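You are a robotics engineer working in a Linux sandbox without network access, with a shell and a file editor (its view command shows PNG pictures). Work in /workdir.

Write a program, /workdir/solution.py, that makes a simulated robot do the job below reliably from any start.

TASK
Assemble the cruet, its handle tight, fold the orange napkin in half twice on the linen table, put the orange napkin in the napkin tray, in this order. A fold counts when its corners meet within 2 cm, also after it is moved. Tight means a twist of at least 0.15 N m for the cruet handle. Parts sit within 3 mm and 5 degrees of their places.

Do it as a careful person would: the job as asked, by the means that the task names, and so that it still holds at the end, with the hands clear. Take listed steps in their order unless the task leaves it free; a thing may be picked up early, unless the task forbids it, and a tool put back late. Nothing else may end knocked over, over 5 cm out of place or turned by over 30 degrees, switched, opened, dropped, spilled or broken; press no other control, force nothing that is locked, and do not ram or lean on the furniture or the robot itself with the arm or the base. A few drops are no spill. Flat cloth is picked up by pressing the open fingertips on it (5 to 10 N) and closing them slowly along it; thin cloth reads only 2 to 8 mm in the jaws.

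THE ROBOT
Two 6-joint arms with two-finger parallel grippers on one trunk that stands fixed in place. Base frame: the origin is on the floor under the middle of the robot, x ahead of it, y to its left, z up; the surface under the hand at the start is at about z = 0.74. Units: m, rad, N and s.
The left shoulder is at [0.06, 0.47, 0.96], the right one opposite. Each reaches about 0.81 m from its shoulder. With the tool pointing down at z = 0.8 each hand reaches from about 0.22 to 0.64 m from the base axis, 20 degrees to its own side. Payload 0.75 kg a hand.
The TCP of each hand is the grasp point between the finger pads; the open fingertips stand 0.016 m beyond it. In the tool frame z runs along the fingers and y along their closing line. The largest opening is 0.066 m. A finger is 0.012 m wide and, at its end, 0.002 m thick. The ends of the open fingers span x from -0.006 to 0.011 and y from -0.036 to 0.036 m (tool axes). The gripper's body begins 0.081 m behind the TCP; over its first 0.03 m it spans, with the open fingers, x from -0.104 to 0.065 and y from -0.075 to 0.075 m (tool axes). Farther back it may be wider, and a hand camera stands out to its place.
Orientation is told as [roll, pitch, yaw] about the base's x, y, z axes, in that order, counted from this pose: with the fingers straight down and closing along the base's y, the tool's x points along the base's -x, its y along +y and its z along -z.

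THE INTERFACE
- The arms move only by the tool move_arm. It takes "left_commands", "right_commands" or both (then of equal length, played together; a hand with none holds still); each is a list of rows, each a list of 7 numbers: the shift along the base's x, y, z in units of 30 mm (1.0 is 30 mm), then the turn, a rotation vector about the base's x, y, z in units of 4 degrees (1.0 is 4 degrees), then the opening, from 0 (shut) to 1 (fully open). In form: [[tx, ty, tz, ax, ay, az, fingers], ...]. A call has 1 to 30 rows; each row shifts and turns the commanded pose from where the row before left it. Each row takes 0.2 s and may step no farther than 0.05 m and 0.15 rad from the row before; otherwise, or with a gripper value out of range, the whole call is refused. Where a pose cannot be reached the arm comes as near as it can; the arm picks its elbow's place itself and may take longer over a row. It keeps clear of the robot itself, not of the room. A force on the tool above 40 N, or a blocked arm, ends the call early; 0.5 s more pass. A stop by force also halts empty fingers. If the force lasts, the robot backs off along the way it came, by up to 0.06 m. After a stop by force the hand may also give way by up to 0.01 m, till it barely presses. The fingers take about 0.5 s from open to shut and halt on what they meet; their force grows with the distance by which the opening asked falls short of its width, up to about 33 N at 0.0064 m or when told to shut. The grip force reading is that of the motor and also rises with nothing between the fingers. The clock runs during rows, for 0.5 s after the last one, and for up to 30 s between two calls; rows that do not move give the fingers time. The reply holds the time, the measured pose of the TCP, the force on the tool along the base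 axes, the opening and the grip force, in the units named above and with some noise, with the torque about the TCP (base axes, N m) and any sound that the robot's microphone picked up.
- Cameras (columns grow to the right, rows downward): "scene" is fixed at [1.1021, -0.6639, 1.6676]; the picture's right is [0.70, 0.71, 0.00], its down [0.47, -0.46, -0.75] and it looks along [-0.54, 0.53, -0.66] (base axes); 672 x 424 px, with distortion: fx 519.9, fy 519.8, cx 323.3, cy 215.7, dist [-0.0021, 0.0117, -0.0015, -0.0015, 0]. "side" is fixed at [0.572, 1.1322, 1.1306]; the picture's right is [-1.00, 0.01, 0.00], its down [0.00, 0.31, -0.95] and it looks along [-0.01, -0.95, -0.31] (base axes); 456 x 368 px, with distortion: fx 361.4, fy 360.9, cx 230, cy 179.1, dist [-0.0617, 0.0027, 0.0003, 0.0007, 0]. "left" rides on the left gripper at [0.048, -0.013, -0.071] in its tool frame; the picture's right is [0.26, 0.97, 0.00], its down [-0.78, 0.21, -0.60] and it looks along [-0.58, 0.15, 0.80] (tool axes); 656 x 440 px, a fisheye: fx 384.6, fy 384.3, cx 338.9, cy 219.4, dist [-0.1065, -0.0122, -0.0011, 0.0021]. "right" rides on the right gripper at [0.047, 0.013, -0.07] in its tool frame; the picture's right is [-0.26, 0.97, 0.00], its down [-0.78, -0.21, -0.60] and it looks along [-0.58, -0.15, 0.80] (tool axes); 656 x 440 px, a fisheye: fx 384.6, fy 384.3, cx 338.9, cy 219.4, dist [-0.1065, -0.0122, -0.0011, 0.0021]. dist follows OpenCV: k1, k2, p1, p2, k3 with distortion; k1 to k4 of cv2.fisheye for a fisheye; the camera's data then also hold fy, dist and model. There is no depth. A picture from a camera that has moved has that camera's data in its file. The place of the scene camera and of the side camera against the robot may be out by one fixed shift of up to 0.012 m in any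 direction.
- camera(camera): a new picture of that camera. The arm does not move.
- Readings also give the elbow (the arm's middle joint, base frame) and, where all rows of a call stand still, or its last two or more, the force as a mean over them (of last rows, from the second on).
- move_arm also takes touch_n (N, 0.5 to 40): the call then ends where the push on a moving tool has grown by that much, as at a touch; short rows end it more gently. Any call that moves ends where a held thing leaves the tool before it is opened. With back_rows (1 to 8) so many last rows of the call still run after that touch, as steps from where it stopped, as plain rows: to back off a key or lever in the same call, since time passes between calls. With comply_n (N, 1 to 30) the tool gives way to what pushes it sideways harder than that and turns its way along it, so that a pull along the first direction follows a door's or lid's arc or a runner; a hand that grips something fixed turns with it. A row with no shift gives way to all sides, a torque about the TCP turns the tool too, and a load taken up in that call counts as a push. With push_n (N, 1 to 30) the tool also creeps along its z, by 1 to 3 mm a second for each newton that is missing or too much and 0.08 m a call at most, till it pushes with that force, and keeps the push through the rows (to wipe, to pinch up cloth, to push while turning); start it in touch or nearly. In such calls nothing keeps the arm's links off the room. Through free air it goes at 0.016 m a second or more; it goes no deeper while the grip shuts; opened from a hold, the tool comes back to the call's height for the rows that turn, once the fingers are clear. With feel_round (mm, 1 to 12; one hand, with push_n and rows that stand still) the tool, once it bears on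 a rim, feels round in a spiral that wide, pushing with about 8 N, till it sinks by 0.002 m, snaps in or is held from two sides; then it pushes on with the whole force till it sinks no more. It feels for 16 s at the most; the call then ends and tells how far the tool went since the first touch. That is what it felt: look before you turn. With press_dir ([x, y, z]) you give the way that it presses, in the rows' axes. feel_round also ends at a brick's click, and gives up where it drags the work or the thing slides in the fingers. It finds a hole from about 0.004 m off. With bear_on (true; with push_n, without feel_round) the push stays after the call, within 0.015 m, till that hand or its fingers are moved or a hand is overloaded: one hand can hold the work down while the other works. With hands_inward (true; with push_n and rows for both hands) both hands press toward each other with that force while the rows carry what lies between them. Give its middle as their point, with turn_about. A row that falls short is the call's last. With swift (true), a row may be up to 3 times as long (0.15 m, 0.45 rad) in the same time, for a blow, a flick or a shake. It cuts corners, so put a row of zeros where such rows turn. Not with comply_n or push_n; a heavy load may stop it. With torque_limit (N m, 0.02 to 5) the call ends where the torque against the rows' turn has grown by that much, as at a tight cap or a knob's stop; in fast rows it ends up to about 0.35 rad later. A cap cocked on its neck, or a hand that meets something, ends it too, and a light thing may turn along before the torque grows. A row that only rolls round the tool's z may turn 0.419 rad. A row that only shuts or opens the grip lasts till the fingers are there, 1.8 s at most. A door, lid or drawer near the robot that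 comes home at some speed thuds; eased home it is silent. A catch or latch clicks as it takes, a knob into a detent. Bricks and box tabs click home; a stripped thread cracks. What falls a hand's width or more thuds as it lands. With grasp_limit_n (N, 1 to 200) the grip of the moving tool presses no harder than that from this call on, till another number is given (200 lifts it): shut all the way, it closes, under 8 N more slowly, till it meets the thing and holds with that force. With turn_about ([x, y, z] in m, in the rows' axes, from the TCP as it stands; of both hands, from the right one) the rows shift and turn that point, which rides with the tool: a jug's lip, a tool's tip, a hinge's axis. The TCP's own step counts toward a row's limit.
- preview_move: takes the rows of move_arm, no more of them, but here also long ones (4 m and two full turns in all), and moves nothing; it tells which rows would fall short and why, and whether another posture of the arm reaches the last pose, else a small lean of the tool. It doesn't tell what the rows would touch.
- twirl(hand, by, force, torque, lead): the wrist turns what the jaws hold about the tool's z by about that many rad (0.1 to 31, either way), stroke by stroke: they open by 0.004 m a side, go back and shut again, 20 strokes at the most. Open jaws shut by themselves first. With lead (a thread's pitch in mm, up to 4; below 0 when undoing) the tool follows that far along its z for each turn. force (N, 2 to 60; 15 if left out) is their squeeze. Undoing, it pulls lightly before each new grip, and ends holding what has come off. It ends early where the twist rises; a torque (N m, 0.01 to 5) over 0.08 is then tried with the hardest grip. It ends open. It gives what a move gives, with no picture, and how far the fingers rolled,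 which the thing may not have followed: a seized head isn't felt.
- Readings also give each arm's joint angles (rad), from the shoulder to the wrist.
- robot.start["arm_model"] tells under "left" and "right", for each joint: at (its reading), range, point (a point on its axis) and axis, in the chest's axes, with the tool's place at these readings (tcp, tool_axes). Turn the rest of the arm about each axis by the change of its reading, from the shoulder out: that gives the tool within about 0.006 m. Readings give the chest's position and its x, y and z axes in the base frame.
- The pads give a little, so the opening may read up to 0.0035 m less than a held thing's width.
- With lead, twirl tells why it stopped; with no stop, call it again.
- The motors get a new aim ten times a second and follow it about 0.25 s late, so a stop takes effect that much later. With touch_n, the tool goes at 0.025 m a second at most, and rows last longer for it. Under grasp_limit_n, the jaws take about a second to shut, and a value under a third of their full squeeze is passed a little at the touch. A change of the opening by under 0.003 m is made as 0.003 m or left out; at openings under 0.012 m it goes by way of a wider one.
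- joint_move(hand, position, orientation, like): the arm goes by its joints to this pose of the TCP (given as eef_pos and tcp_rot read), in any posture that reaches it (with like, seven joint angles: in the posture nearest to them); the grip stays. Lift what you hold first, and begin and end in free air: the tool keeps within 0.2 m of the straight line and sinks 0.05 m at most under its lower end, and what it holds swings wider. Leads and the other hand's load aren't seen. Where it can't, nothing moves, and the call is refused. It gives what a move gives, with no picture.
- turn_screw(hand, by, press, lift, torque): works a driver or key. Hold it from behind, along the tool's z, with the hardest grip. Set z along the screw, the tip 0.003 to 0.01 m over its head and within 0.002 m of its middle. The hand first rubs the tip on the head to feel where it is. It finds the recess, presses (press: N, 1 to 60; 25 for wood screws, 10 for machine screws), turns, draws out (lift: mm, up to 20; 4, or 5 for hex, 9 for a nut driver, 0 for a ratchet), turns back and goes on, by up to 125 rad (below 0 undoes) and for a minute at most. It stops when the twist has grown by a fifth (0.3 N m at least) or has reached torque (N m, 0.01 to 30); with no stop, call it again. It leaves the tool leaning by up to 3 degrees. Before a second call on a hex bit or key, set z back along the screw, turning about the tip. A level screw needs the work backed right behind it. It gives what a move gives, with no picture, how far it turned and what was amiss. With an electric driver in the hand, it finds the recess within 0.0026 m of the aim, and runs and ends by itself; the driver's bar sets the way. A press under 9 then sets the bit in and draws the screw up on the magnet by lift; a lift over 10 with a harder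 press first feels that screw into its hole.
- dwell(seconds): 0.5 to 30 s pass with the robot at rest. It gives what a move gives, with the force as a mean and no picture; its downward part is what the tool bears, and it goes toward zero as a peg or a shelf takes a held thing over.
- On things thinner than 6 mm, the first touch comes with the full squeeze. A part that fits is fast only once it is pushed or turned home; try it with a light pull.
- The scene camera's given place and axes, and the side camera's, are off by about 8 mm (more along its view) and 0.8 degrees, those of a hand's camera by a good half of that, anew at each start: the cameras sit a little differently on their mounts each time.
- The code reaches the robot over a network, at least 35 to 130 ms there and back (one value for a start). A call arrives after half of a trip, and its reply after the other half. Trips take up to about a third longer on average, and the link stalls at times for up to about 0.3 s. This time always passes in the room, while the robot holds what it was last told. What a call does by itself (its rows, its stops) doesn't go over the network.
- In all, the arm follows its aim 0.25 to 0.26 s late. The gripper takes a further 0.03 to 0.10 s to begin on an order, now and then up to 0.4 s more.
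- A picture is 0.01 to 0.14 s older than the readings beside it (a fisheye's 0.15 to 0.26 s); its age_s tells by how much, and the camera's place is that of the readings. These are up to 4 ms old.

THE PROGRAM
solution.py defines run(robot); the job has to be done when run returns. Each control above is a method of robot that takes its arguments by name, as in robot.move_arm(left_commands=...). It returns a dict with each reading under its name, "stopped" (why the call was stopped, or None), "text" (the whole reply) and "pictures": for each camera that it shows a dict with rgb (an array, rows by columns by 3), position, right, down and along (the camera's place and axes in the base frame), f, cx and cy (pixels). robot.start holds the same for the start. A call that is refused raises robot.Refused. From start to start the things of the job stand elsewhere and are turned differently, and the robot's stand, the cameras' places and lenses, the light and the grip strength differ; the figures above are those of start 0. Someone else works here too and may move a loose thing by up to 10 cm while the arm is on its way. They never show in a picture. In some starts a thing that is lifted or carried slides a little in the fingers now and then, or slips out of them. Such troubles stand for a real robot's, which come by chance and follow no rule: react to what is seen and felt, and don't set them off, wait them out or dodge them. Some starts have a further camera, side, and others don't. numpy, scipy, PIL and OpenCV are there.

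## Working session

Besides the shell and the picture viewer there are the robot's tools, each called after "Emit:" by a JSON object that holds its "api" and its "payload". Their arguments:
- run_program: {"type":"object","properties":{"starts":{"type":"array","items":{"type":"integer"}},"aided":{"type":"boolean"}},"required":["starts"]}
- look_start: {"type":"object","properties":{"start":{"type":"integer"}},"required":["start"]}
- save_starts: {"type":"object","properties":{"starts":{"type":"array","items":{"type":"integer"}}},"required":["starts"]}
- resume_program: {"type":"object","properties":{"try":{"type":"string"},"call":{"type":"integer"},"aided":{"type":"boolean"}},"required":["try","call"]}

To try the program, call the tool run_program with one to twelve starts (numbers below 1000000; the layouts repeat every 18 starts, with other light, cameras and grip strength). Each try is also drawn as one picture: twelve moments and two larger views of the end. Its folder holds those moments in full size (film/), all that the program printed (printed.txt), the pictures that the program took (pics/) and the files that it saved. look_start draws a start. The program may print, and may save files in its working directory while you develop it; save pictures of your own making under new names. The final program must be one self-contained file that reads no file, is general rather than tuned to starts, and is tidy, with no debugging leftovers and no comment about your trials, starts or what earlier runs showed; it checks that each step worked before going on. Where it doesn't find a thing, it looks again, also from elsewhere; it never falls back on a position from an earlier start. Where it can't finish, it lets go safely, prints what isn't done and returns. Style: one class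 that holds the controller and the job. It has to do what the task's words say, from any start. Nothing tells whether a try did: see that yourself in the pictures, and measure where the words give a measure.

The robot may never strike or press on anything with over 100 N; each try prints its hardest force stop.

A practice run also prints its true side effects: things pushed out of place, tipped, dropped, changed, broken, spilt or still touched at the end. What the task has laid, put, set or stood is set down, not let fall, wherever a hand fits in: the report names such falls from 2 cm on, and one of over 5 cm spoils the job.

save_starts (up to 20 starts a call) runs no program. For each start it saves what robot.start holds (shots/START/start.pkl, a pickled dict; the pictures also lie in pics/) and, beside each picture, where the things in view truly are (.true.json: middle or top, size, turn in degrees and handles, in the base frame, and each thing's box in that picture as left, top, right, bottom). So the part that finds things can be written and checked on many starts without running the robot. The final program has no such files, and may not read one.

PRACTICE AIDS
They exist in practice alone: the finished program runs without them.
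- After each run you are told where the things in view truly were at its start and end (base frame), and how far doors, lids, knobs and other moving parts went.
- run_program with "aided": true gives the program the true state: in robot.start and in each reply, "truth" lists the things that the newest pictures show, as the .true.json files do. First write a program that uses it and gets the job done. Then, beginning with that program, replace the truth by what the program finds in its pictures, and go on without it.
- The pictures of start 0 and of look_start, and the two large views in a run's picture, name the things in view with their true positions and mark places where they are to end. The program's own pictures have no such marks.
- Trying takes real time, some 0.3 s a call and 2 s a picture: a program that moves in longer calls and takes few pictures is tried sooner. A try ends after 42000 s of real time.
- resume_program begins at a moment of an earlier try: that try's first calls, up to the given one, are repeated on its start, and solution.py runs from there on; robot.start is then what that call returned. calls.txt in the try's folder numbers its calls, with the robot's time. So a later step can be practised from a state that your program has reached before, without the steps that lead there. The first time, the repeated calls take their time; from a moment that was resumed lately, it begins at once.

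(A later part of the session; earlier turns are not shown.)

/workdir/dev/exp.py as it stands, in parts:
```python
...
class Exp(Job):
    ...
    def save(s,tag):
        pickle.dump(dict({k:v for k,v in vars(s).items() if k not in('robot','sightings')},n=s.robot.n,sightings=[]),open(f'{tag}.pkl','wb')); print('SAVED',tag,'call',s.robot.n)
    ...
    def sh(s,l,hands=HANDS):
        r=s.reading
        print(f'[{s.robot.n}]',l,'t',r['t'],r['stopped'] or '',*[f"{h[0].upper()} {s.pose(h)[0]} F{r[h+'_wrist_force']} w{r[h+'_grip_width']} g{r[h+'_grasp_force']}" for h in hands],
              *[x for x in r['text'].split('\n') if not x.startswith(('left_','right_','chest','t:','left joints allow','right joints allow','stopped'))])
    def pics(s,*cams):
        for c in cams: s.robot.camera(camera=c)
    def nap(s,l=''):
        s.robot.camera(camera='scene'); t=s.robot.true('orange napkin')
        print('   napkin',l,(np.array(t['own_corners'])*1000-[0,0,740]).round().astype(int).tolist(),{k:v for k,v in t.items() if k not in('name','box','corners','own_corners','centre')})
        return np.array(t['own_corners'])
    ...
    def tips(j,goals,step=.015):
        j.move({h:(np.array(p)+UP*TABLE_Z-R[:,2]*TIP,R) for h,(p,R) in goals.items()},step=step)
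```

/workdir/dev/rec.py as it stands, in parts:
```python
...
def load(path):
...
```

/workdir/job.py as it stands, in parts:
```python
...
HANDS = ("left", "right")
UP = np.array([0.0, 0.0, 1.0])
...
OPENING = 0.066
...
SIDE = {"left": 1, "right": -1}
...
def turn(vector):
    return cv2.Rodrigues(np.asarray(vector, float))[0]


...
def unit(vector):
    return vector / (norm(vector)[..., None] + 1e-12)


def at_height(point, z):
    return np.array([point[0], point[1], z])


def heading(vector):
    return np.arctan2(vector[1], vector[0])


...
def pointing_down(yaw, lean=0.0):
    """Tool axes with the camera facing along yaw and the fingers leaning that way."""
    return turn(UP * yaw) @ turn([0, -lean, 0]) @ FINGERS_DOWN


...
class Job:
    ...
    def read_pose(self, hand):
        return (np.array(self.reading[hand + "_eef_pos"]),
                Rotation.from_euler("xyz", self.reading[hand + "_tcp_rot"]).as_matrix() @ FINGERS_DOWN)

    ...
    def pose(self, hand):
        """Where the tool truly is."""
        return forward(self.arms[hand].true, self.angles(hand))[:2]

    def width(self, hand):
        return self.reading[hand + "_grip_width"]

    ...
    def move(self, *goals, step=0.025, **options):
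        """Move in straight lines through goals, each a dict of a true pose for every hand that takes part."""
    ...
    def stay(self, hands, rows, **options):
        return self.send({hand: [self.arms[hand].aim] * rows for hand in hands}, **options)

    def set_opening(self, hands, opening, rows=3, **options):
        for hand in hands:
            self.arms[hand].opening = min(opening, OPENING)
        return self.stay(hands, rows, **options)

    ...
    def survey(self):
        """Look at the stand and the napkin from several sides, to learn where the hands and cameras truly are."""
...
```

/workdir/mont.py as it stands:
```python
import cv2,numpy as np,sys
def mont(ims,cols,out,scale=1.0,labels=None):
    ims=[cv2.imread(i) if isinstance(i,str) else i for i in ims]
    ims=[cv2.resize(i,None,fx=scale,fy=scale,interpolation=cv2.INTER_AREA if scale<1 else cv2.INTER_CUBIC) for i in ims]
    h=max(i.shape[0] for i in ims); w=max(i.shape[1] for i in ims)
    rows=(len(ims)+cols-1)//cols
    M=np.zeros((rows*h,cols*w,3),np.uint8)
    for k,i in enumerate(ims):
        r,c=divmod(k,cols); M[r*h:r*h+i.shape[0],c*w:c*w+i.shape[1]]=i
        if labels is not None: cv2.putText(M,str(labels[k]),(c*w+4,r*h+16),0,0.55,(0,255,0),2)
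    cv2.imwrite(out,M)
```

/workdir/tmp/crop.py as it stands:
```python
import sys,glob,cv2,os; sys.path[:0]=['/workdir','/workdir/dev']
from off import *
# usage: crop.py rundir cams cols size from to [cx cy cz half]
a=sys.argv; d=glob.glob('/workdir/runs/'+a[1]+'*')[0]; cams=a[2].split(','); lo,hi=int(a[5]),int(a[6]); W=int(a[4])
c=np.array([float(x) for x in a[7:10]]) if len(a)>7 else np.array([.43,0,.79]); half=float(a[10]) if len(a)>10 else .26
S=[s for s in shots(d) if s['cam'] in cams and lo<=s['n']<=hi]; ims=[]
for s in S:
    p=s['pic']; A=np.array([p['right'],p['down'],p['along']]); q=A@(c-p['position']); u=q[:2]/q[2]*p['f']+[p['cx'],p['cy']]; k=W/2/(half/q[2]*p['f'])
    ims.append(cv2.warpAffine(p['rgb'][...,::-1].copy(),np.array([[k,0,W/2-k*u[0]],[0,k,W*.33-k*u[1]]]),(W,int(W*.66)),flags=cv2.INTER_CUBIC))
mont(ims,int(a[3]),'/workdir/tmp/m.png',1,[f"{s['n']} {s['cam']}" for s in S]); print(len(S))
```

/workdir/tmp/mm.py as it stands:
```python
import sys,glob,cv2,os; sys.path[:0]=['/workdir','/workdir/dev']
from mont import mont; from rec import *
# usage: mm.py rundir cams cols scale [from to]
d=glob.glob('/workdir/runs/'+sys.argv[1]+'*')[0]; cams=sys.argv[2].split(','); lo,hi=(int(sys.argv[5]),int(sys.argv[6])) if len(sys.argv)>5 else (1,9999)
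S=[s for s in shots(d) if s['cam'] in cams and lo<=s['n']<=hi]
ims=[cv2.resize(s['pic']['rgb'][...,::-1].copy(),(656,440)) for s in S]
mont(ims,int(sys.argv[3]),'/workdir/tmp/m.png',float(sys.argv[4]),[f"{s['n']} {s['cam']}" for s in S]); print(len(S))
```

View /workdir/tmp/m.png

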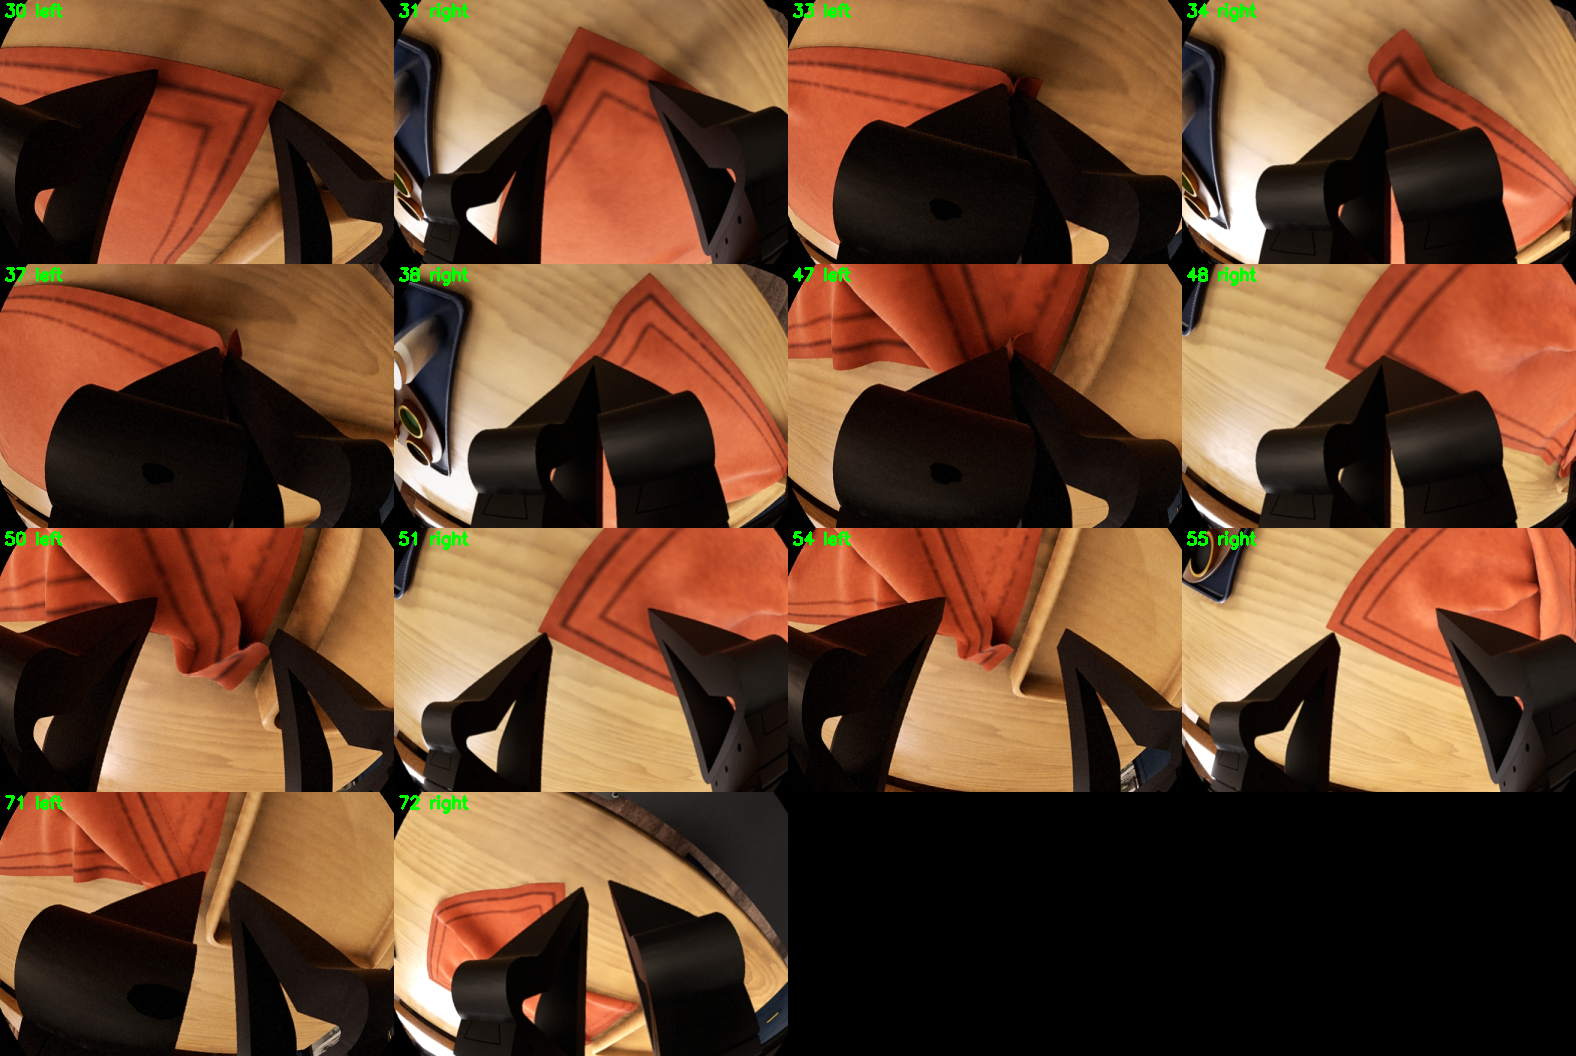

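```bash
cd /workdir && cat > tmp/t5.py <<'EOF'
import sys; sys.path[:0]=['/workdir/dev']
from off import *
np.set_printoptions(precision=2)
d=pickle.load(open('/workdir/runs/009_start0/survey.pkl','rb')); j=Job.__new__(Job); vars(j).update(d)
for r in [int(x) for x in sys.argv[1:]]:
    L=load(r)
    for i,(name,kw,rd) in enumerate(L):
        nxt=L[i+1][1] if i+1<len(L) else {}
        if name=='move_arm' and ('push_n' in kw or 'push_n' in nxt) and rd['n']<50:
            j.reading=rd
            print(r,rd['n'],*[f"{h[0]} roll {np.degrees(j.pose(h)[1][2,1]):5.2f} pitch {np.degrees(j.pose(h)[1][2,0]):5.2f} z {j.pose(h)[0][2]*1000-756:4.1f} tq {j.pose(h)[1].T@rd[h+'_wrist_torque']} w {rd[h+'_grip_width']} |" for h in HANDS if h+'_commands' in kw])
EOF
python3 tmp/t5.py 5 6 9 10
```

```text
5 7 l roll  2.57 pitch -0.01 z  0.3 tq [-0.07  0.11  0.05] w 0.04 | r roll -0.41 pitch  1.90 z  2.9 tq [-0.10  0.10  0.17] w 0.04 |
5 8 l roll  2.16 pitch -0.28 z -1.4 tq [ 0.09  0.10  0.08] w 0.0398 | r roll -0.52 pitch  1.67 z  1.5 tq [-0.13  0.01 -0.02] w 0.0402 |
5 11 l roll  1.35 pitch -0.74 z -1.9 tq [-0.11  0.16 -0.03] w 0.0018 | r roll -0.40 pitch  1.66 z  1.5 tq [-0.04  0.06 -0.06] w 0.004 |
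6 7 l roll  2.91 pitch  0.19 z  2.6 tq [-0.12  0.01  0.12] w 0.0397 |
6 8 l roll  2.38 pitch -0.36 z -0.2 tq [ 0.19 -0.09  0.14] w 0.0394 |
6 10 l roll  1.97 pitch -0.53 z -0.8 tq [-0.15  0.13 -0.01] w 0.0 |
9 28 l roll -0.11 pitch -0.12 z  5.9 tq [ 0.11  0.05 -0.11] w 0.0301 | r roll  0.25 pitch  0.06 z  5.2 tq [-0.07  0.05 -0.06] w 0.0301 |
9 29 l roll  0.02 pitch -0.32 z -2.2 tq [-0.25  0.07 -0.12] w 0.0298 | r roll -0.04 pitch  0.00 z  1.2 tq [ 0.08  0.15 -0.08] w 0.0299 |
9 32 l roll  0.14 pitch -0.32 z -2.1 tq [-0.05 -0.02 -0.03] w 0.004 | r roll -0.33 pitch -0.22 z  1.3 tq [ 0.20  0.04  0.01] w 0.0094 |
10 28 l roll  0.38 pitch  0.14 z  6.1 tq [-0.08  0.06 -0.05] w 0.0499 | r roll -0.28 pitch  0.29 z  5.4 tq [-0.01  0.13 -0.03] w 0.0499 |
10 29 l roll  0.01 pitch -0.11 z -1.9 tq [ 0.13 -0.07  0.01] w 0.0499 | r roll -0.27 pitch -0.05 z  1.5 tq [-0.08 -0.06 -0.10] w 0.0499 |
10 32 l roll -0.86 pitch -0.55 z -1.9 tq [-0.09  0.04 -0.05] w 0.0018 | r roll -0.11 pitch -0.41 z  1.5 tq [ 0.02 -0.12  0.03] w 0.0 |
```

```bash
cd /workdir && cat > solution.py <<'EOF'
import sys; sys.path[:0]=['/workdir/dev']
from exp import *
def run(robot):
    j=Exp(robot,'009_start0/survey')
    j.move({h:(np.array([.33,.13*SIDE[h],.95]),pointing_down(0)) for h in HANDS},step=.04)
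    k=0
    for w,n,roll,steps in[(.05,7,0,6),(.05,7,0,1),(.05,12,0,4),(.05,7,1.5,4),(.05,12,1.5,4),(.05,7,-1.5,4),(.035,8,0,4),(.066,8,0,4),(.025,8,0,3)]:
        for h in HANDS:
            p=np.array([.32+.022*(k*4%9),SIDE[h]*(.115),0]); R=pointing_down(0)@turn([np.radians(roll),0,0]); H=[h]
            j.arms[h].opening=w; j.tips({h:(p+UP*.03,R)},.03); j.tips({h:(p+UP*.003,R)},.008); j.stay(H,6,push_n=n)
            r0=np.degrees(j.pose(h)[1][2,1]); ws=list(np.linspace(w,0,steps+1)[1:])
            for part in([[x] for x in ws] if k==0 else [ws]):
                j.reading=j.robot.move_arm(push_n=n,**{h+'_commands':[[0]*6+[x/OPENING] for x in part]})
                if k==0: j.pics(h)
            j.arms[h].opening=0; j.arms[h].aim=j.read_pose(h); a=(j.width(h),j.reading[h+'_grasp_force']); r1=np.degrees(j.pose(h)[1][2,1])
            j.tips({h:(p+UP*.02,R)},.008); print(j.robot.n,j.reading['t'],h,w,n,roll,steps,f'roll {r0:.2f} {r1:.2f}',a,j.width(h),j.reading[h+'_grasp_force'],j.reading['stopped'])
            j.tips({h:(p+UP*.003,R)},.008); j.set_opening(H,.06); j.tips({h:(p+UP*.03,R)},.03)
            if k in(0,1,6,8): j.pics(h)
        k+=1; j.nap()
EOF
```

```text
(no output)
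```

Emit:
{"api": "resume_program", "payload": {"try": "009_start0", "call": 25, "aided": true}}

```text
start 0: the program ran to its end; ended at 288 s after 184 calls; force stops 0; side effects: none; picture: runs/011_start0/film.png
truly, at the start (base frame, m): salt pot middle [0.355, -0.272, 0.775], turned -90.0 degrees; pepper pot middle [0.355, -0.342, 0.775], turned -90.0 degrees; oregano pot middle [0.433, -0.45, 0.775], turned -90.0 degrees; mustard pot middle [0.352, -0.418, 0.775], turned -90.0 degrees; cruet column middle [0.5, -0.45, 0.771], turned -90.0 degrees; cruet handle middle [0.55, -0.42, 0.764], turned -90.0 degrees; orange napkin middle [0.452, 0.001, 0.741], its own corners [[0.273, 0.178, 0.741], [0.278, -0.178, 0.741], [0.629, -0.172, 0.741], [0.625, 0.174, 0.741]], 98% lying open; linen table top [0.545, -0.02, 0.74], turned -90.0 degrees; napkin tray top [0.445, 0.32, 0.745], turned -90.0 degrees; cruet tray middle [0.445, -0.36, 0.746], turned -90.0 degrees; cruet stand middle [0.489, -0.324, 0.783], turned -90.0 degrees; napkin tray middle [0.445, 0.32, 0.755], turned -90.0 degrees
truly, at the end (base frame, m): salt pot middle [0.355, -0.272, 0.775], turned -90.0 degrees; pepper pot middle [0.355, -0.342, 0.775], turned -90.0 degrees; oregano pot middle [0.433, -0.45, 0.775], turned -90.0 degrees; mustard pot middle [0.352, -0.418, 0.775], turned -90.0 degrees; cruet column middle [0.5, -0.45, 0.771], turned -90.0 degrees; cruet handle middle [0.55, -0.42, 0.764], turned -90.0 degrees; orange napkin middle [0.435, -0.01, 0.742], its own corners [[0.289, 0.185, 0.741], [0.255, -0.157, 0.741], [0.578, -0.21, 0.741], [0.632, 0.141, 0.741]], 95% lying open; linen table top [0.545, -0.02, 0.74], turned -90.0 degrees; napkin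 tray top [0.445, 0.32, 0.745], turned -90.0 degrees; napkin tray middle [0.445, 0.32, 0.755], turned -90.0 degrees; cruet stand middle [0.489, -0.324, 0.783], turned -90.0 degrees; cruet tray middle [0.445, -0.36, 0.746], turned -90.0 degrees
```

```bash
cd /workdir; cat runs/011_start0/out.txt | cut -c1-300; python3 tmp/mm.py 011 left,right 4 .6 26 999
```

```text
42 41.3 left 0.05 7 0 6 roll -0.31 -1.07 (0.0018, 23.1) 0.0018 23.0 None
62 59.7 right 0.05 7 0 6 roll 0.31 0.24 (0.0018, 33.5) 0.0018 32.8 None
   napkin  [[273, 183, 1], [265, -171, 1], [616, -178, 1], [621, 176, 1]] {'top_z': 0.749, 'lies_open': 0.99}
72 72.5 left 0.05 7 0 1 roll -0.23 -0.12 (0.0029, 33.1) 0.0018 33.5 None
81 84.5 right 0.05 7 0 1 roll 0.52 0.69 (0.0018, 32.9) 0.0018 32.8 None
   napkin  [[272, 186, 1], [277, -168, 1], [602, -178, 1], [620, 177, 1]] {'top_z': 0.759, 'lies_open': 0.94}
91 102.4 left 0.05 12 0 4 roll -0.67 -1.13 (0.0022, 6.8) 0.0019 5.4 None
99 119.9 right 0.05 12 0 4 roll 0.74 1.24 (0.0038, 5.3) 0.0016 33.2 None
   napkin  [[280, 185, 1], [281, -167, 1], [579, -194, 1], [631, 153, 1]] {'top_z': 0.765, 'lies_open': 0.91}
108 137.3 left 0.05 7 1.5 4 roll -1.18 -1.47 (0.0021, 5.0) 0.0019 5.4 None
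116 149.3 right 0.05 7 1.5 4 roll -1.21 -0.70 (0.0016, 33.2) 0.0016 33.0 None
   napkin  [[281, 181, 1], [292, -169, 1], [593, -195, 1], [633, 160, 1]] {'top_z': 0.759, 'lies_open': 0.92}
125 162.4 left 0.05 12 1.5 4 roll -1.96 -2.25 (0.0074, 19.6) 0.0016 32.7 None
133 174.9 right 0.05 12 1.5 4 roll -0.90 -0.56 (0.0086, 19.5) 0.0018 33.3 None
   napkin  [[287, 180, 1], [279, -172, 1], [594, -195, 1], [625, 159, 1]] {'top_z': 0.759, 'lies_open': 0.92}
142 192.1 left 0.05 7 -1.5 4 roll 1.27 1.09 (0.0021, 5.4) 0.0019 5.5 None
150 209.3 right 0.05 7 -1.5 4 roll 1.56 1.43 (0.0018, 33.3) 0.0018 32.9 None
   napkin  [[288, 184, 1], [275, -170, 1], [601, -194, 1], [632, 161, 1]] {'top_z': 0.753, 'lies_open': 0.95}
159 221.3 left 0.035 8 0 4 roll 0.12 0.12 (0.0018, 27.6) 0.0018 27.8 None
168 233.7 right 0.035 8 0 4 roll 0.25 0.42 (0.0018, 33.4) 0.0018 32.7 None
   napkin  [[289, 181, 1], [270, -171, 1], [608, -199, 1], [633, 154, 1]] {'top_z': 0.75, 'lies_open': 0.97}
178 247.2 left 0.066 8 0 4 roll -0.08 -0.48 (0.0018, 33.1) 0.0018 32.9 None
186 260.3 right 0.066 8 0 4 roll 0.62 0.89 (0.0022, 29.8) 0.0022 29.5 None
   napkin  [[284, 183, 1], [266, -153, 1], [573, -204, 1], [635, 147, 1]] {'top_z': 0.761, 'lies_open': 0.92}
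195 272.3 left 0.025 8 0 3 roll -0.35 -0.36 (0.0, 20.3) 0.0 20.8 None
204 284.3 right 0.025 8 0 3 roll 0.60 0.37 (0.0016, 32.9) 0.0016 33.1 None
   napkin  [[289, 185, 1], [255, -157, 1], [578, -210, 1], [632, 141, 1]] {'top_z': 0.756, 'lies_open': 0.95}
20
```

View /workdir/tmp/m.png

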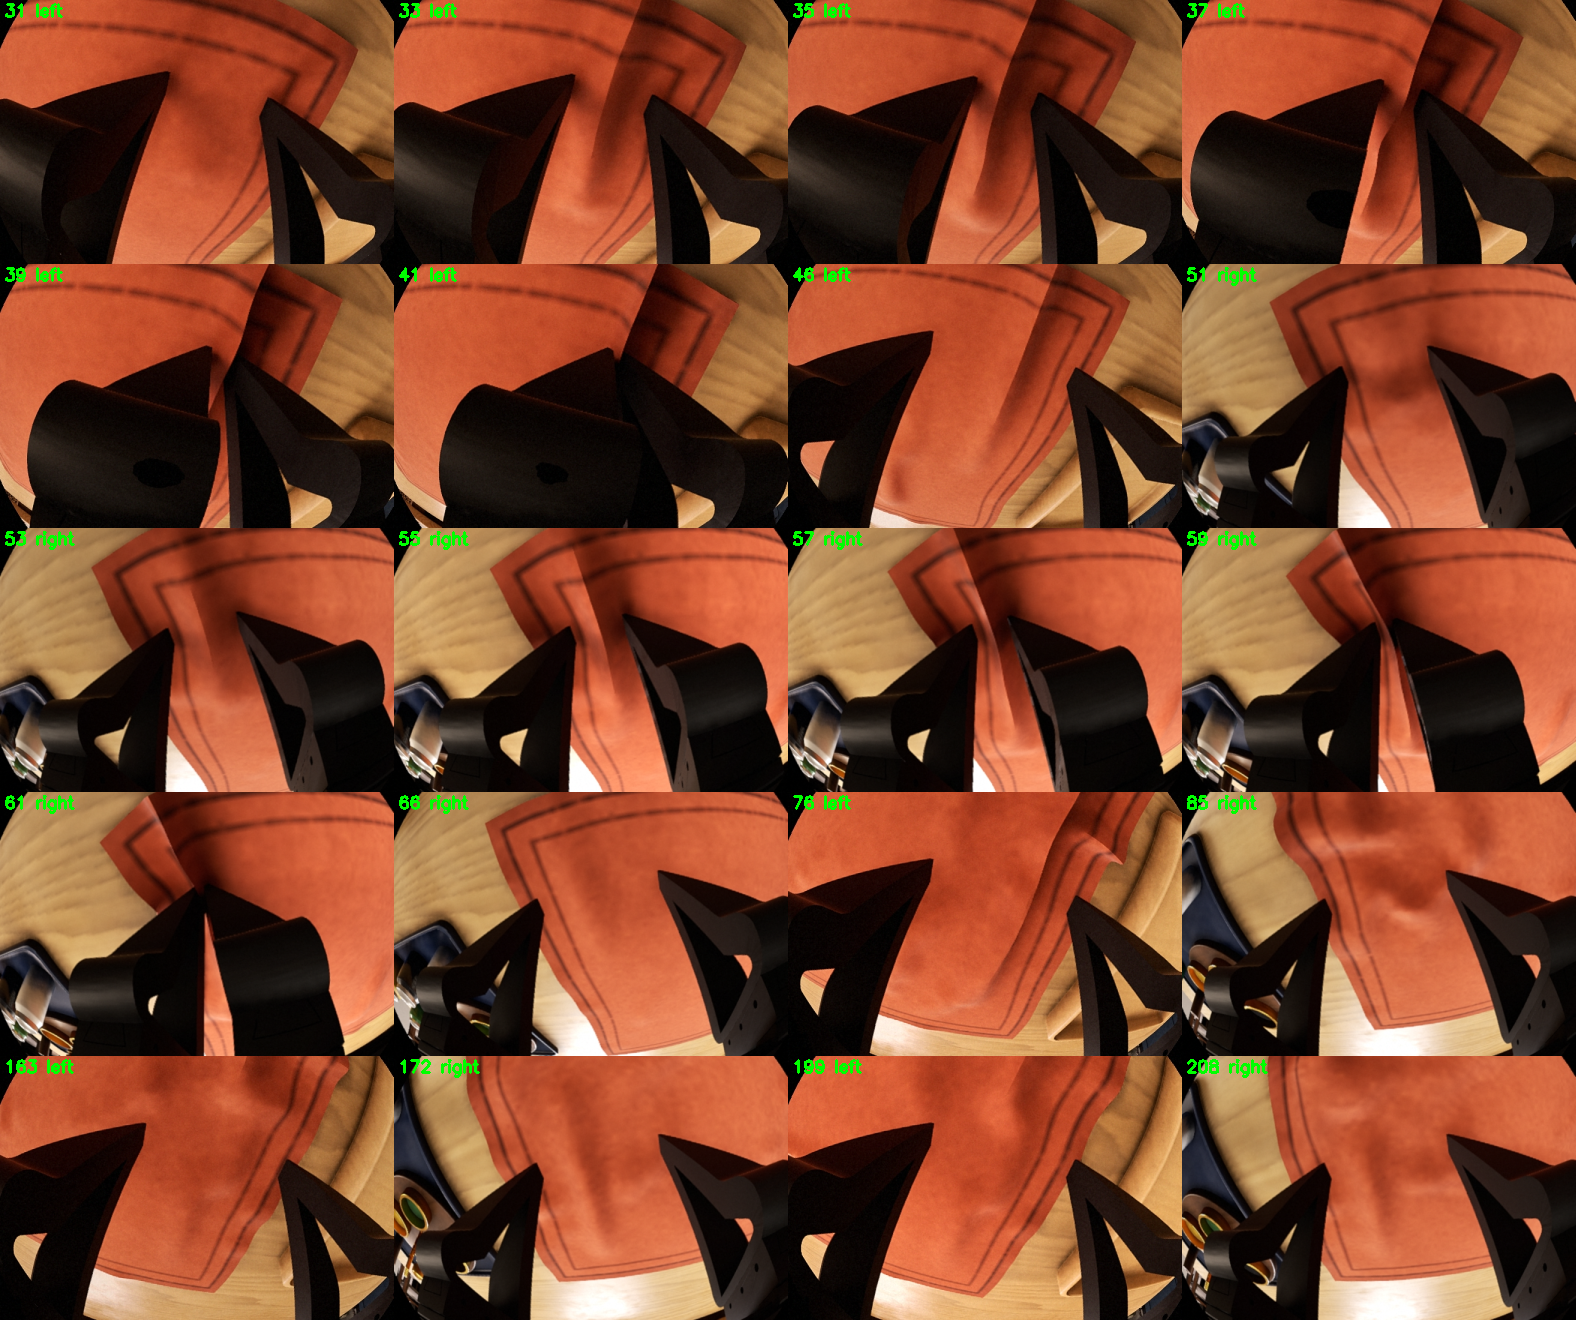

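```bash
cd /workdir
cat >> dev/exp.py <<'EOF'
    def pinch1(j,goals,w=.044,n=7,shift=None,k=5):
        H=list(goals)
        for h in H: j.arms[h].opening=w
        j.tips({h:(at_height(p,.06),R) for h,(p,R) in goals.items()},.035); j.tips({h:(at_height(p,.005),R) for h,(p,R) in goals.items()},.01)
        j.stay(H,6,push_n=n); j.sh('push',H); j.pics(*H)
        rows={h+'_commands':[[*((shift or {}).get(h,np.zeros(3))/k/.03),0,0,0,x/OPENING] for x in np.linspace(w,0,k+1)[1:]]+[[0]*7]*2 for h in H}
        j.reading=j.robot.move_arm(push_n=n,**rows)
        for h in H: j.arms[h].opening=0; j.arms[h].aim=j.read_pose(h)
        j.sh('shut',H); j.pics(*H)
EOF
sed -i 's/-R\[:,2\]\*TIP,R) for h,(p,R) in goals.items()},step=step)/-R@[.0033,0,TIP],R) for h,(p,R) in goals.items()},step=step)/' dev/exp.py
cat > solution.py <<'EOF'
import sys; sys.path[:0]=['/workdir/dev']
from exp import *
def run(robot):
    j=Exp(robot,'009_start0/survey')
    T=j.nap(); C=np.array([j.marks[i] for i in range(4)]); off=(C-T).mean(0)-UP*.741
    u=unit(C[3]+C[2]-C[0]-C[1]); v=np.cross(UP,u); yaw=heading(u); C[:,2]=0
    R=pointing_down(yaw)
    P=dict(left=C[0]+u*.012-v*.044,right=C[1]+u*.012+v*.044)
    j.tips({h:(P[h]+UP*.15,R) for h in HANDS},.04)
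    j.pinch1({h:(P[h],R) for h in HANDS},shift={h:-v*SIDE[h]*.022 for h in HANDS}); j.nap()
    def go(x,z,lean=0,pic=1):
        j.tips({h:([x,.112*SIDE[h],z],pointing_down(0,lean)) for h in HANDS},.02); j.sh((x,z)); 
        if pic: return j.nap()
    go(.28,.05); go(.24,.2); go(.2,.36); go(.24,.345); go(.30,.29); C=go(.42,.18)+off
    x=C[2:,0].mean()+.012
    go(x+.08,.1); go(x+.02,.04); go(x,.012); j.pics('left','right')
    j.set_opening(HANDS,.05); j.sh('open'); j.pics('left','right'); j.nap()
    go(x,.12); j.pics('left','right'); j.save('fold1')
EOF
```

```text
(no output)
```

Emit:
{"api": "resume_program", "payload": {"try": "009_start0", "call": 25, "aided": true}}

```text
start 0: the program ran to its end; ended at 57 s after 39 calls; force stops 0; side effects: none; picture: runs/012_start0/film.png
truly, at the start (base frame, m): salt pot middle [0.355, -0.272, 0.775], turned -90.0 degrees; pepper pot middle [0.355, -0.342, 0.775], turned -90.0 degrees; oregano pot middle [0.433, -0.45, 0.775], turned -90.0 degrees; mustard pot middle [0.352, -0.418, 0.775], turned -90.0 degrees; cruet column middle [0.5, -0.45, 0.771], turned -90.0 degrees; cruet handle middle [0.55, -0.42, 0.764], turned -90.0 degrees; orange napkin middle [0.452, 0.001, 0.741], its own corners [[0.273, 0.178, 0.741], [0.278, -0.178, 0.741], [0.629, -0.172, 0.741], [0.625, 0.174, 0.741]], 98% lying open; linen table top [0.545, -0.02, 0.74], turned -90.0 degrees; napkin tray top [0.445, 0.32, 0.745], turned -90.0 degrees; cruet tray middle [0.445, -0.36, 0.746], turned -90.0 degrees; cruet stand middle [0.489, -0.324, 0.783], turned -90.0 degrees; napkin tray middle [0.445, 0.32, 0.755], turned -90.0 degrees
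truly, at the end (base frame, m): salt pot middle [0.355, -0.272, 0.775], turned -90.0 degrees; pepper pot middle [0.355, -0.342, 0.775], turned -90.0 degrees; oregano pot middle [0.433, -0.45, 0.775], turned -90.0 degrees; mustard pot middle [0.352, -0.418, 0.775], turned -90.0 degrees; cruet column middle [0.5, -0.45, 0.771], turned -90.0 degrees; cruet handle middle [0.55, -0.42, 0.764], turned -90.0 degrees; orange napkin middle [0.389, -0.005, 0.743], its own corners [[0.317, 0.112, 0.741], [0.335, -0.11, 0.741], [0.297, -0.182, 0.741], [0.298, 0.169, 0.741]], 51% lying open; linen table top [0.545, -0.02, 0.74], turned -90.0 degrees; napkin tray top [0.445, 0.32, 0.745], turned -90.0 degrees; napkin tray middle [0.445, 0.32, 0.755], turned -90.0 degrees; cruet stand middle [0.489, -0.324, 0.783], turned -90.0 degrees; cruet tray middle [0.445, -0.36, 0.746], turned -90.0 degrees
```

```bash
cd /workdir && cat runs/012_start0/out.txt | cut -c1-300; python3 tmp/mm.py 012 left,right 4 .5 26 999; cp tmp/m.png tmp/m2.png; python3 tmp/crop.py 012 scene 4 328 30 999 .38 0 .86 .36; python3 -c "
import cv2,numpy as np
cv2.imwrite('tmp/m.png',np.vstack([cv2.imread('tmp/m2.png'),cv2.imread('tmp/m.png')]))"
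```

```text
   napkin  [[273, 178, 1], [278, -178, 1], [629, -172, 1], [625, 174, 1]] {'top_z': 0.752, 'lies_open': 0.98}
[30] push t 31.6  L [0.284 0.134 0.754] F[-3.2, 4.4, 14.1] w0.044 g0.2 R [ 0.29  -0.135  0.758] F[-4.0, -2.8, 12.1] w0.0442 g0.3
[33] shut t 33.9  L [0.286 0.115 0.754] F[-4.0, 8.5, 11.3] w0.0022 g8.4 R [ 0.295 -0.118  0.757] F[-3.6, -8.9, 10.7] w0.0018 g33.0
   napkin  [[274, 144, 1], [283, -145, 1], [628, -174, 1], [623, 176, 1]] {'top_z': 0.757, 'lies_open': 0.93}
[37] (0.28, 0.05) t 35.7  L [0.28  0.108 0.808] F[-0.3, -0.8, -6.2] w0.0022 g7.8 R [ 0.283 -0.107  0.807] F[-0.5, -0.9, -6.4] w0.0018 g33.2
   napkin  [[268, 116, 25], [271, -107, 21], [607, -178, 1], [609, 178, 1]] {'top_z': 0.807, 'lies_open': 0.86}
[39] (0.24, 0.2) t 38.2  L [0.244 0.107 0.955] F[1.4, -0.8, -4.4] w0.0022 g7.8 R [ 0.243 -0.106  0.958] F[0.5, -0.7, -5.6] w0.0018 g33.1
   napkin  [[232, 111, 173], [231, -105, 173], [451, -185, 1], [463, 168, 1]] {'top_z': 0.955, 'lies_open': 0.6}
[41] (0.2, 0.36) t 41.0  L [0.2   0.107 1.116] F[-3.3, 9.4, -7.2] w0.0022 g7.9 R [ 0.201 -0.106  1.116] F[-3.5, -11.1, -7.5] w0.0018 g33.2
   napkin  [[188, 110, 335], [189, -106, 331], [226, -178, 57], [225, 162, 51]] {'top_z': 1.114, 'lies_open': 0.19}
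[43] (0.24, 0.345) t 42.5  L [0.243 0.108 1.101] F[-5.9, 9.5, -6.1] w0.0022 g8.4 R [ 0.242 -0.106  1.102] F[-5.8, -9.8, -6.5] w0.0018 g32.9
   napkin  [[231, 110, 320], [231, -105, 317], [283, -179, 44], [283, 168, 37]] {'top_z': 1.099, 'lies_open': 0.19}
[45] (0.3, 0.29) t 44.5  L [0.303 0.108 1.043] F[-1.2, -0.4, 2.4] w0.0022 g7.2 R [ 0.3   -0.106  1.046] F[0.4, 1.4, 4.4] w0.0018 g33.0
   napkin  [[291, 112, 261], [289, -107, 261], [325, -172, 1], [300, 168, 1]] {'top_z': 1.043, 'lies_open': 0.19}
[47] (0.42, 0.18) t 47.2  L [0.423 0.107 0.937] F[-10.6, 10.6, -1.5] w0.0022 g8.1 R [ 0.421 -0.106  0.938] F[-11.7, -9.8, -2.4] w0.0018 g33.0
   napkin  [[411, 108, 154], [410, -108, 151], [323, -178, 1], [299, 169, 1]] {'top_z': 0.934, 'lies_open': 0.47}
[49] (np.float64(0.399960638454219), 0.1) t 49.2  L [0.401 0.11  0.852] F[-0.3, 1.1, 2.0] w0.0022 g8.2 R [ 0.403 -0.108  0.857] F[2.4, 1.2, 3.4] w0.0018 g33.0
   napkin  [[389, 114, 70], [391, -110, 71], [306, -179, 1], [299, 169, 1]] {'top_z': 0.853, 'lies_open': 0.56}
[51] (np.float64(0.339960638454219), 0.04) t 51.1  L [0.343 0.108 0.796] F[4.9, -5.0, -0.9] w0.0022 g8.6 R [ 0.343 -0.109  0.796] F[2.3, 2.0, 3.8] w0.0018 g33.3
   napkin  [[331, 117, 14], [331, -111, 10], [306, -179, 1], [299, 169, 1]] {'top_z': 0.794, 'lies_open': 0.53}
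[53] (np.float64(0.31996063845421896), 0.012) t 52.5  L [0.323 0.108 0.767] F[2.1, -0.7, 3.4] w0.0022 g8.2 R [ 0.323 -0.108  0.768] F[2.5, 0.4, 3.1] w0.0018 g33.2
   napkin  [[316, 110, 1], [331, -103, 1], [297, -182, 1], [298, 169, 1]] {'top_z': 0.766, 'lies_open': 0.51}
[57] open t 54.2  L [0.323 0.108 0.766] F[1.8, -0.2, 2.9] w0.0498 g0.0 R [ 0.323 -0.108  0.767] F[1.9, 1.1, 3.6] w0.0504 g0.0
   napkin  [[317, 112, 1], [335, -110, 1], [297, -182, 1], [298, 169, 1]] {'top_z': 0.766, 'lies_open': 0.51}
[61] (np.float64(0.31996063845421896), 0.12) t 56.8  L [0.324 0.107 0.876] F[-0.1, -0.4, -5.0] w0.0498 g0.0 R [ 0.323 -0.107  0.879] F[-0.4, -1.2, -5.1] w0.0504 g0.0
   napkin  [[317, 112, 1], [335, -110, 1], [297, -182, 1], [298, 169, 1]] {'top_z': 0.766, 'lies_open': 0.51}
SAVED fold1 call 64
10
12
```

View /workdir/tmp/m.png

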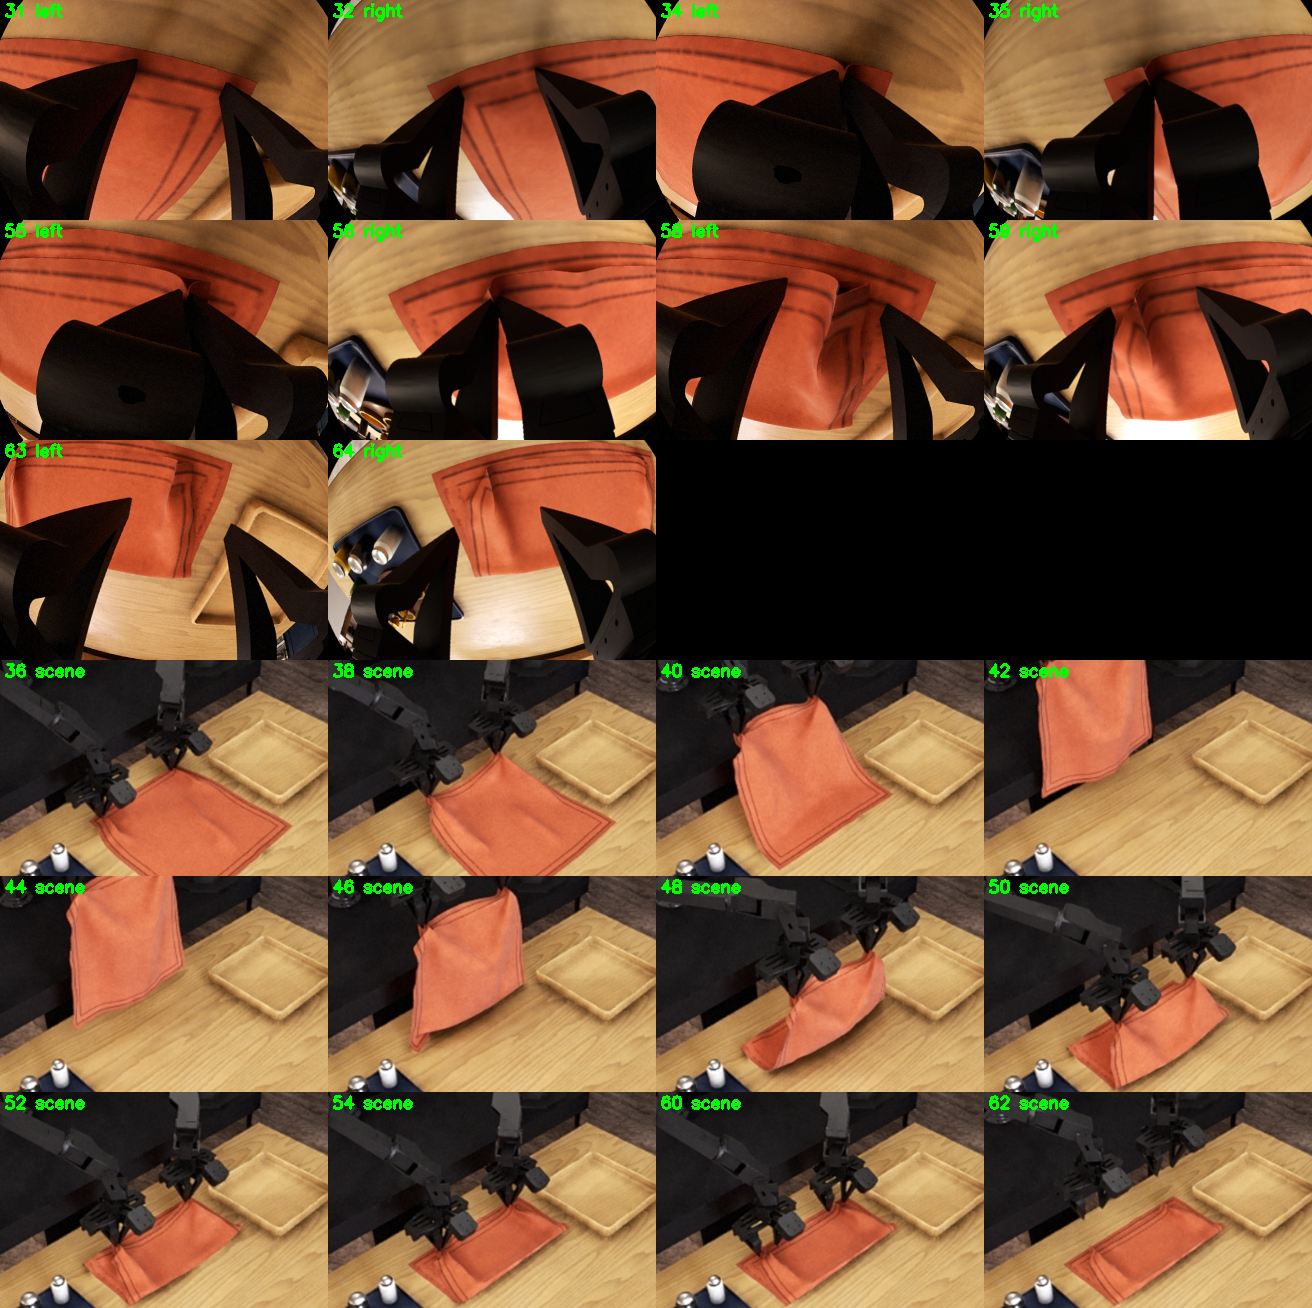

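```bash
cd /workdir
cat > tmp/both.sh <<'EOF'
#!/bin/bash
# both.sh RUN from [cx cy cz half]
cd /workdir; r=$1; f=$2; shift; shift; cat runs/${r}*/out.txt | sed 's/np.float64//g;s/F\[[^]]*\] //g' | cut -c1-260
python3 tmp/mm.py $r left,right 4 .5 $f 999 >/dev/null; cp tmp/m.png tmp/m2.png; python3 tmp/crop.py $r scene 4 328 $f 999 "$@" > /dev/null; python3 -c "
import cv2,numpy as np
cv2.imwrite('tmp/m.png',np.vstack([cv2.imread('tmp/m2.png'),cv2.imread('tmp/m.png')]))"
EOF
chmod +x tmp/both.sh
cat > solution.py <<'EOF'
import sys; sys.path[:0]=['/workdir/dev']
from exp import *
def run(robot):
    j=Exp(robot,'009_start0/survey')
    T=j.nap(); C=np.array([j.marks[i] for i in range(4)]); j.off=off=(C-T).mean(0)-UP*.741
    u=unit(C[3]+C[2]-C[0]-C[1]); v=np.cross(UP,u); yaw=heading(u); C[:,2]=0
    R={h:pointing_down(yaw-SIDE[h]*np.pi/2) for h in HANDS}
    P=dict(left=C[0]+u*.019-v*.013,right=C[1]+u*.024+v*.013)
    j.tips({h:(P[h]+UP*.15,R[h]) for h in HANDS},.04)
    j.pinch1({h:(P[h],R[h]) for h in HANDS},w=.042,shift={h:u*.02 for h in HANDS}); j.nap()
    def go(x,z,pic=1):
        j.tips({h:([x,.163*SIDE[h],z],R[h]) for h in HANDS},.02); j.sh((round(x,3),z)); 
        if pic: return j.nap()
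    go(.3,.05); go(.25,.2,0); go(.25,.34); go(.30,.28); C=go(.42,.17)+off
    x=C[2:,0].mean()+.04
    go(x+.06,.09,0); go(x+.015,.04,0); go(x,.015); j.pics('left','right'); j.save('laid')
    j.set_opening(HANDS,.06); j.sh('open'); j.pics('left','right'); j.nap()
    go(x,.12); j.pics('left','right'); j.save('fold1')
    j.tips({'left':([.3,.3,.2],R['left'])},.04)
    c=np.array([x-.04+.088,0,0]); j.arms['right'].opening=.066
    j.tips({'right':(c+UP*.06,pointing_down(0))},.03); j.tips({'right':(c+UP*.006,pointing_down(0))},.01); j.stay(['right'],6,push_n=4); j.sh('push')
    for k in range(2):
        j.reading=j.robot.move_arm(right_commands=[[0,0,0,0,0,45/4/10,1]]*10,push_n=4); j.sh('spin'); j.nap()
    j.arms['right'].aim=j.read_pose('right'); j.tips({'right':(c+UP*.06,pointing_down(np.pi/2))},.03); j.tips({'right':(c+[0,-.15,.15],pointing_down(np.pi/2))},.03); j.pics('right'); j.nap(); j.save('spun')
EOF
```

```text
(no output)
```

Emit:
{"api": "resume_program", "payload": {"try": "009_start0", "call": 25, "aided": true}}

```text
start 0: the program ran to its end; ended at 74 s after 46 calls; force stops 0; side effects: none; picture: runs/013_start0/film.png
truly, at the start (base frame, m): salt pot middle [0.355, -0.272, 0.775], turned -90.0 degrees; pepper pot middle [0.355, -0.342, 0.775], turned -90.0 degrees; oregano pot middle [0.433, -0.45, 0.775], turned -90.0 degrees; mustard pot middle [0.352, -0.418, 0.775], turned -90.0 degrees; cruet column middle [0.5, -0.45, 0.771], turned -90.0 degrees; cruet handle middle [0.55, -0.42, 0.764], turned -90.0 degrees; orange napkin middle [0.452, 0.001, 0.741], its own corners [[0.273, 0.178, 0.741], [0.278, -0.178, 0.741], [0.629, -0.172, 0.741], [0.625, 0.174, 0.741]], 98% lying open; linen table top [0.545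, -0.02, 0.74], turned -90.0 degrees; napkin tray top [0.445, 0.32, 0.745], turned -90.0 degrees; cruet tray middle [0.445, -0.36, 0.746], turned -90.0 degrees; cruet stand middle [0.489, -0.324, 0.783], turned -90.0 degrees; napkin tray middle [0.445, 0.32, 0.755], turned -90.0 degrees
truly, at the end (base frame, m): salt pot middle [0.355, -0.272, 0.775], turned -90.0 degrees; pepper pot middle [0.355, -0.342, 0.775], turned -90.0 degrees; oregano pot middle [0.433, -0.45, 0.775], turned -90.0 degrees; mustard pot middle [0.352, -0.418, 0.775], turned -90.0 degrees; cruet column middle [0.5, -0.45, 0.771], turned -90.0 degrees; cruet handle middle [0.55, -0.42, 0.764], turned -90.0 degrees; orange napkin middle [0.363, 0.01, 0.743], its own corners [[0.198, 0.092, 0.752], [0.429, -0.151, 0.742], [0.395, -0.179, 0.741], [0.193, 0.106, 0.741]], 48% lying open; linen table top [0.545, -0.02, 0.74], turned -90.0 degrees; napkin tray top [0.445, 0.32, 0.745], turned -90.0 degrees; napkin tray middle [0.445, 0.32, 0.755], turned -90.0 degrees; cruet stand middle [0.489, -0.324, 0.783], turned -90.0 degrees; cruet tray middle [0.445, -0.36, 0.746], turned -90.0 degrees
```

```bash
cd /workdir && tmp/both.sh 013 30 .38 0 .82 .33
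```

```text
   napkin  [[273, 178, 1], [278, -178, 1], [629, -172, 1], [625, 174, 1]] {'top_z': 0.752, 'lies_open': 0.98}
[30] push t 32.7  L [0.287 0.16  0.754] w0.0418 g0.2 R [ 0.299 -0.164  0.758] w0.0419 g0.1
[33] shut t 34.9  L [0.3   0.157 0.754] w0.0027 g6.1 R [ 0.314 -0.16   0.758] w0.0018 g32.5
   napkin  [[304, 164, 21], [303, -173, 0], [620, -175, 1], [619, 180, 1]] {'top_z': 0.761, 'lies_open': 0.92}
[37] (0.3, 0.05) t 36.7  L [0.304 0.161 0.808] w0.0019 g3.4 R [ 0.307 -0.16   0.807] w0.0018 g32.7
   napkin  [[307, 167, 75], [301, -172, 38], [610, -176, 1], [615, 176, 1]] {'top_z': 0.815, 'lies_open': 0.88}
[39] (0.25, 0.2) t 39.3  L [0.256 0.16  0.955] w0.0019 g3.4 R [ 0.259 -0.161  0.957] w0.0018 g32.6
[40] (0.25, 0.34) t 41.7  L [0.254 0.16  1.096] w0.0019 g3.5 R [ 0.258 -0.161  1.096] w0.0018 g32.7
   napkin  [[258, 165, 363], [254, -172, 326], [268, -174, 25], [270, 179, 29]] {'top_z': 1.103, 'lies_open': 0.1}
[42] (0.3, 0.28) t 43.5  L [0.305 0.161 1.035] w0.0019 g4.0 R [ 0.306 -0.161  1.036] w0.0018 g32.4
   napkin  [[309, 165, 302], [301, -173, 265], [264, -174, 1], [275, 181, 1]] {'top_z': 1.042, 'lies_open': 0.17}
[44] (0.42, 0.17) t 46.0  L [0.428 0.159 0.926] w0.0019 g2.8 R [ 0.427 -0.16   0.928] w0.0018 g32.5
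   napkin  [[432, 163, 192], [423, -173, 156], [264, -174, 1], [274, 181, 1]] {'top_z': 0.932, 'lies_open': 0.51}
[46] ((0.366), 0.09) t 48.3  L [0.373 0.16  0.847] w0.0019 g3.7 R [ 0.373 -0.161  0.846] w0.0018 g32.5
[47] ((0.321), 0.04) t 50.0  L [0.326 0.16  0.795] w0.0019 g3.8 R [ 0.328 -0.161  0.796] w0.0018 g32.5
[48] ((0.306), 0.015) t 51.2  L [0.311 0.16  0.77 ] w0.0019 g4.2 R [ 0.314 -0.16   0.773] w0.0018 g32.8
   napkin  [[314, 167, 37], [310, -172, 2], [264, -173, 1], [274, 181, 1]] {'top_z': 0.777, 'lies_open': 0.51}
SAVED laid call 51
[52] open t 53.2  L [0.309 0.163 0.768] w0.0597 g0.1 R [ 0.314 -0.16   0.772] w0.0594 g0.0
   napkin  [[290, 170, 22], [309, -169, 2], [264, -173, 1], [274, 181, 1]] {'top_z': 0.771, 'lies_open': 0.51}
[56] ((0.306), 0.12) t 55.6  L [0.311 0.159 0.876] w0.0597 g0.0 R [ 0.314 -0.162  0.877] w0.0594 g0.0
   napkin  [[290, 170, 22], [309, -169, 2], [264, -173, 1], [274, 181, 1]] {'top_z': 0.771, 'lies_open': 0.51}
SAVED fold1 call 59
[63] push t 65.2  L [0.304 0.298 0.953] w0.0597 g0.1 R [ 0.363 -0.002  0.758] w0.0659 g0.1
[64] spin t 67.8  L [0.304 0.298 0.953] w0.0597 g0.1 R [ 0.359 -0.001  0.758] w0.0659 g0.1
   napkin  [[211, 116, 18], [389, -170, 1], [350, -192, 1], [198, 120, 1]] {'top_z': 0.771, 'lies_open': 0.49}
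[66] spin t 70.5  L [0.304 0.298 0.953] w0.0597 g0.1 R [ 0.363 -0.003  0.759] w0.0659 g0.0
   napkin  [[198, 92, 12], [426, -146, 2], [391, -174, 1], [194, 106, 1]] {'top_z': 0.77, 'lies_open': 0.47}
   napkin  [[198, 92, 12], [429, -151, 2], [395, -179, 1], [193, 106, 1]] {'top_z': 0.77, 'lies_open': 0.48}
SAVED spun call 71
```

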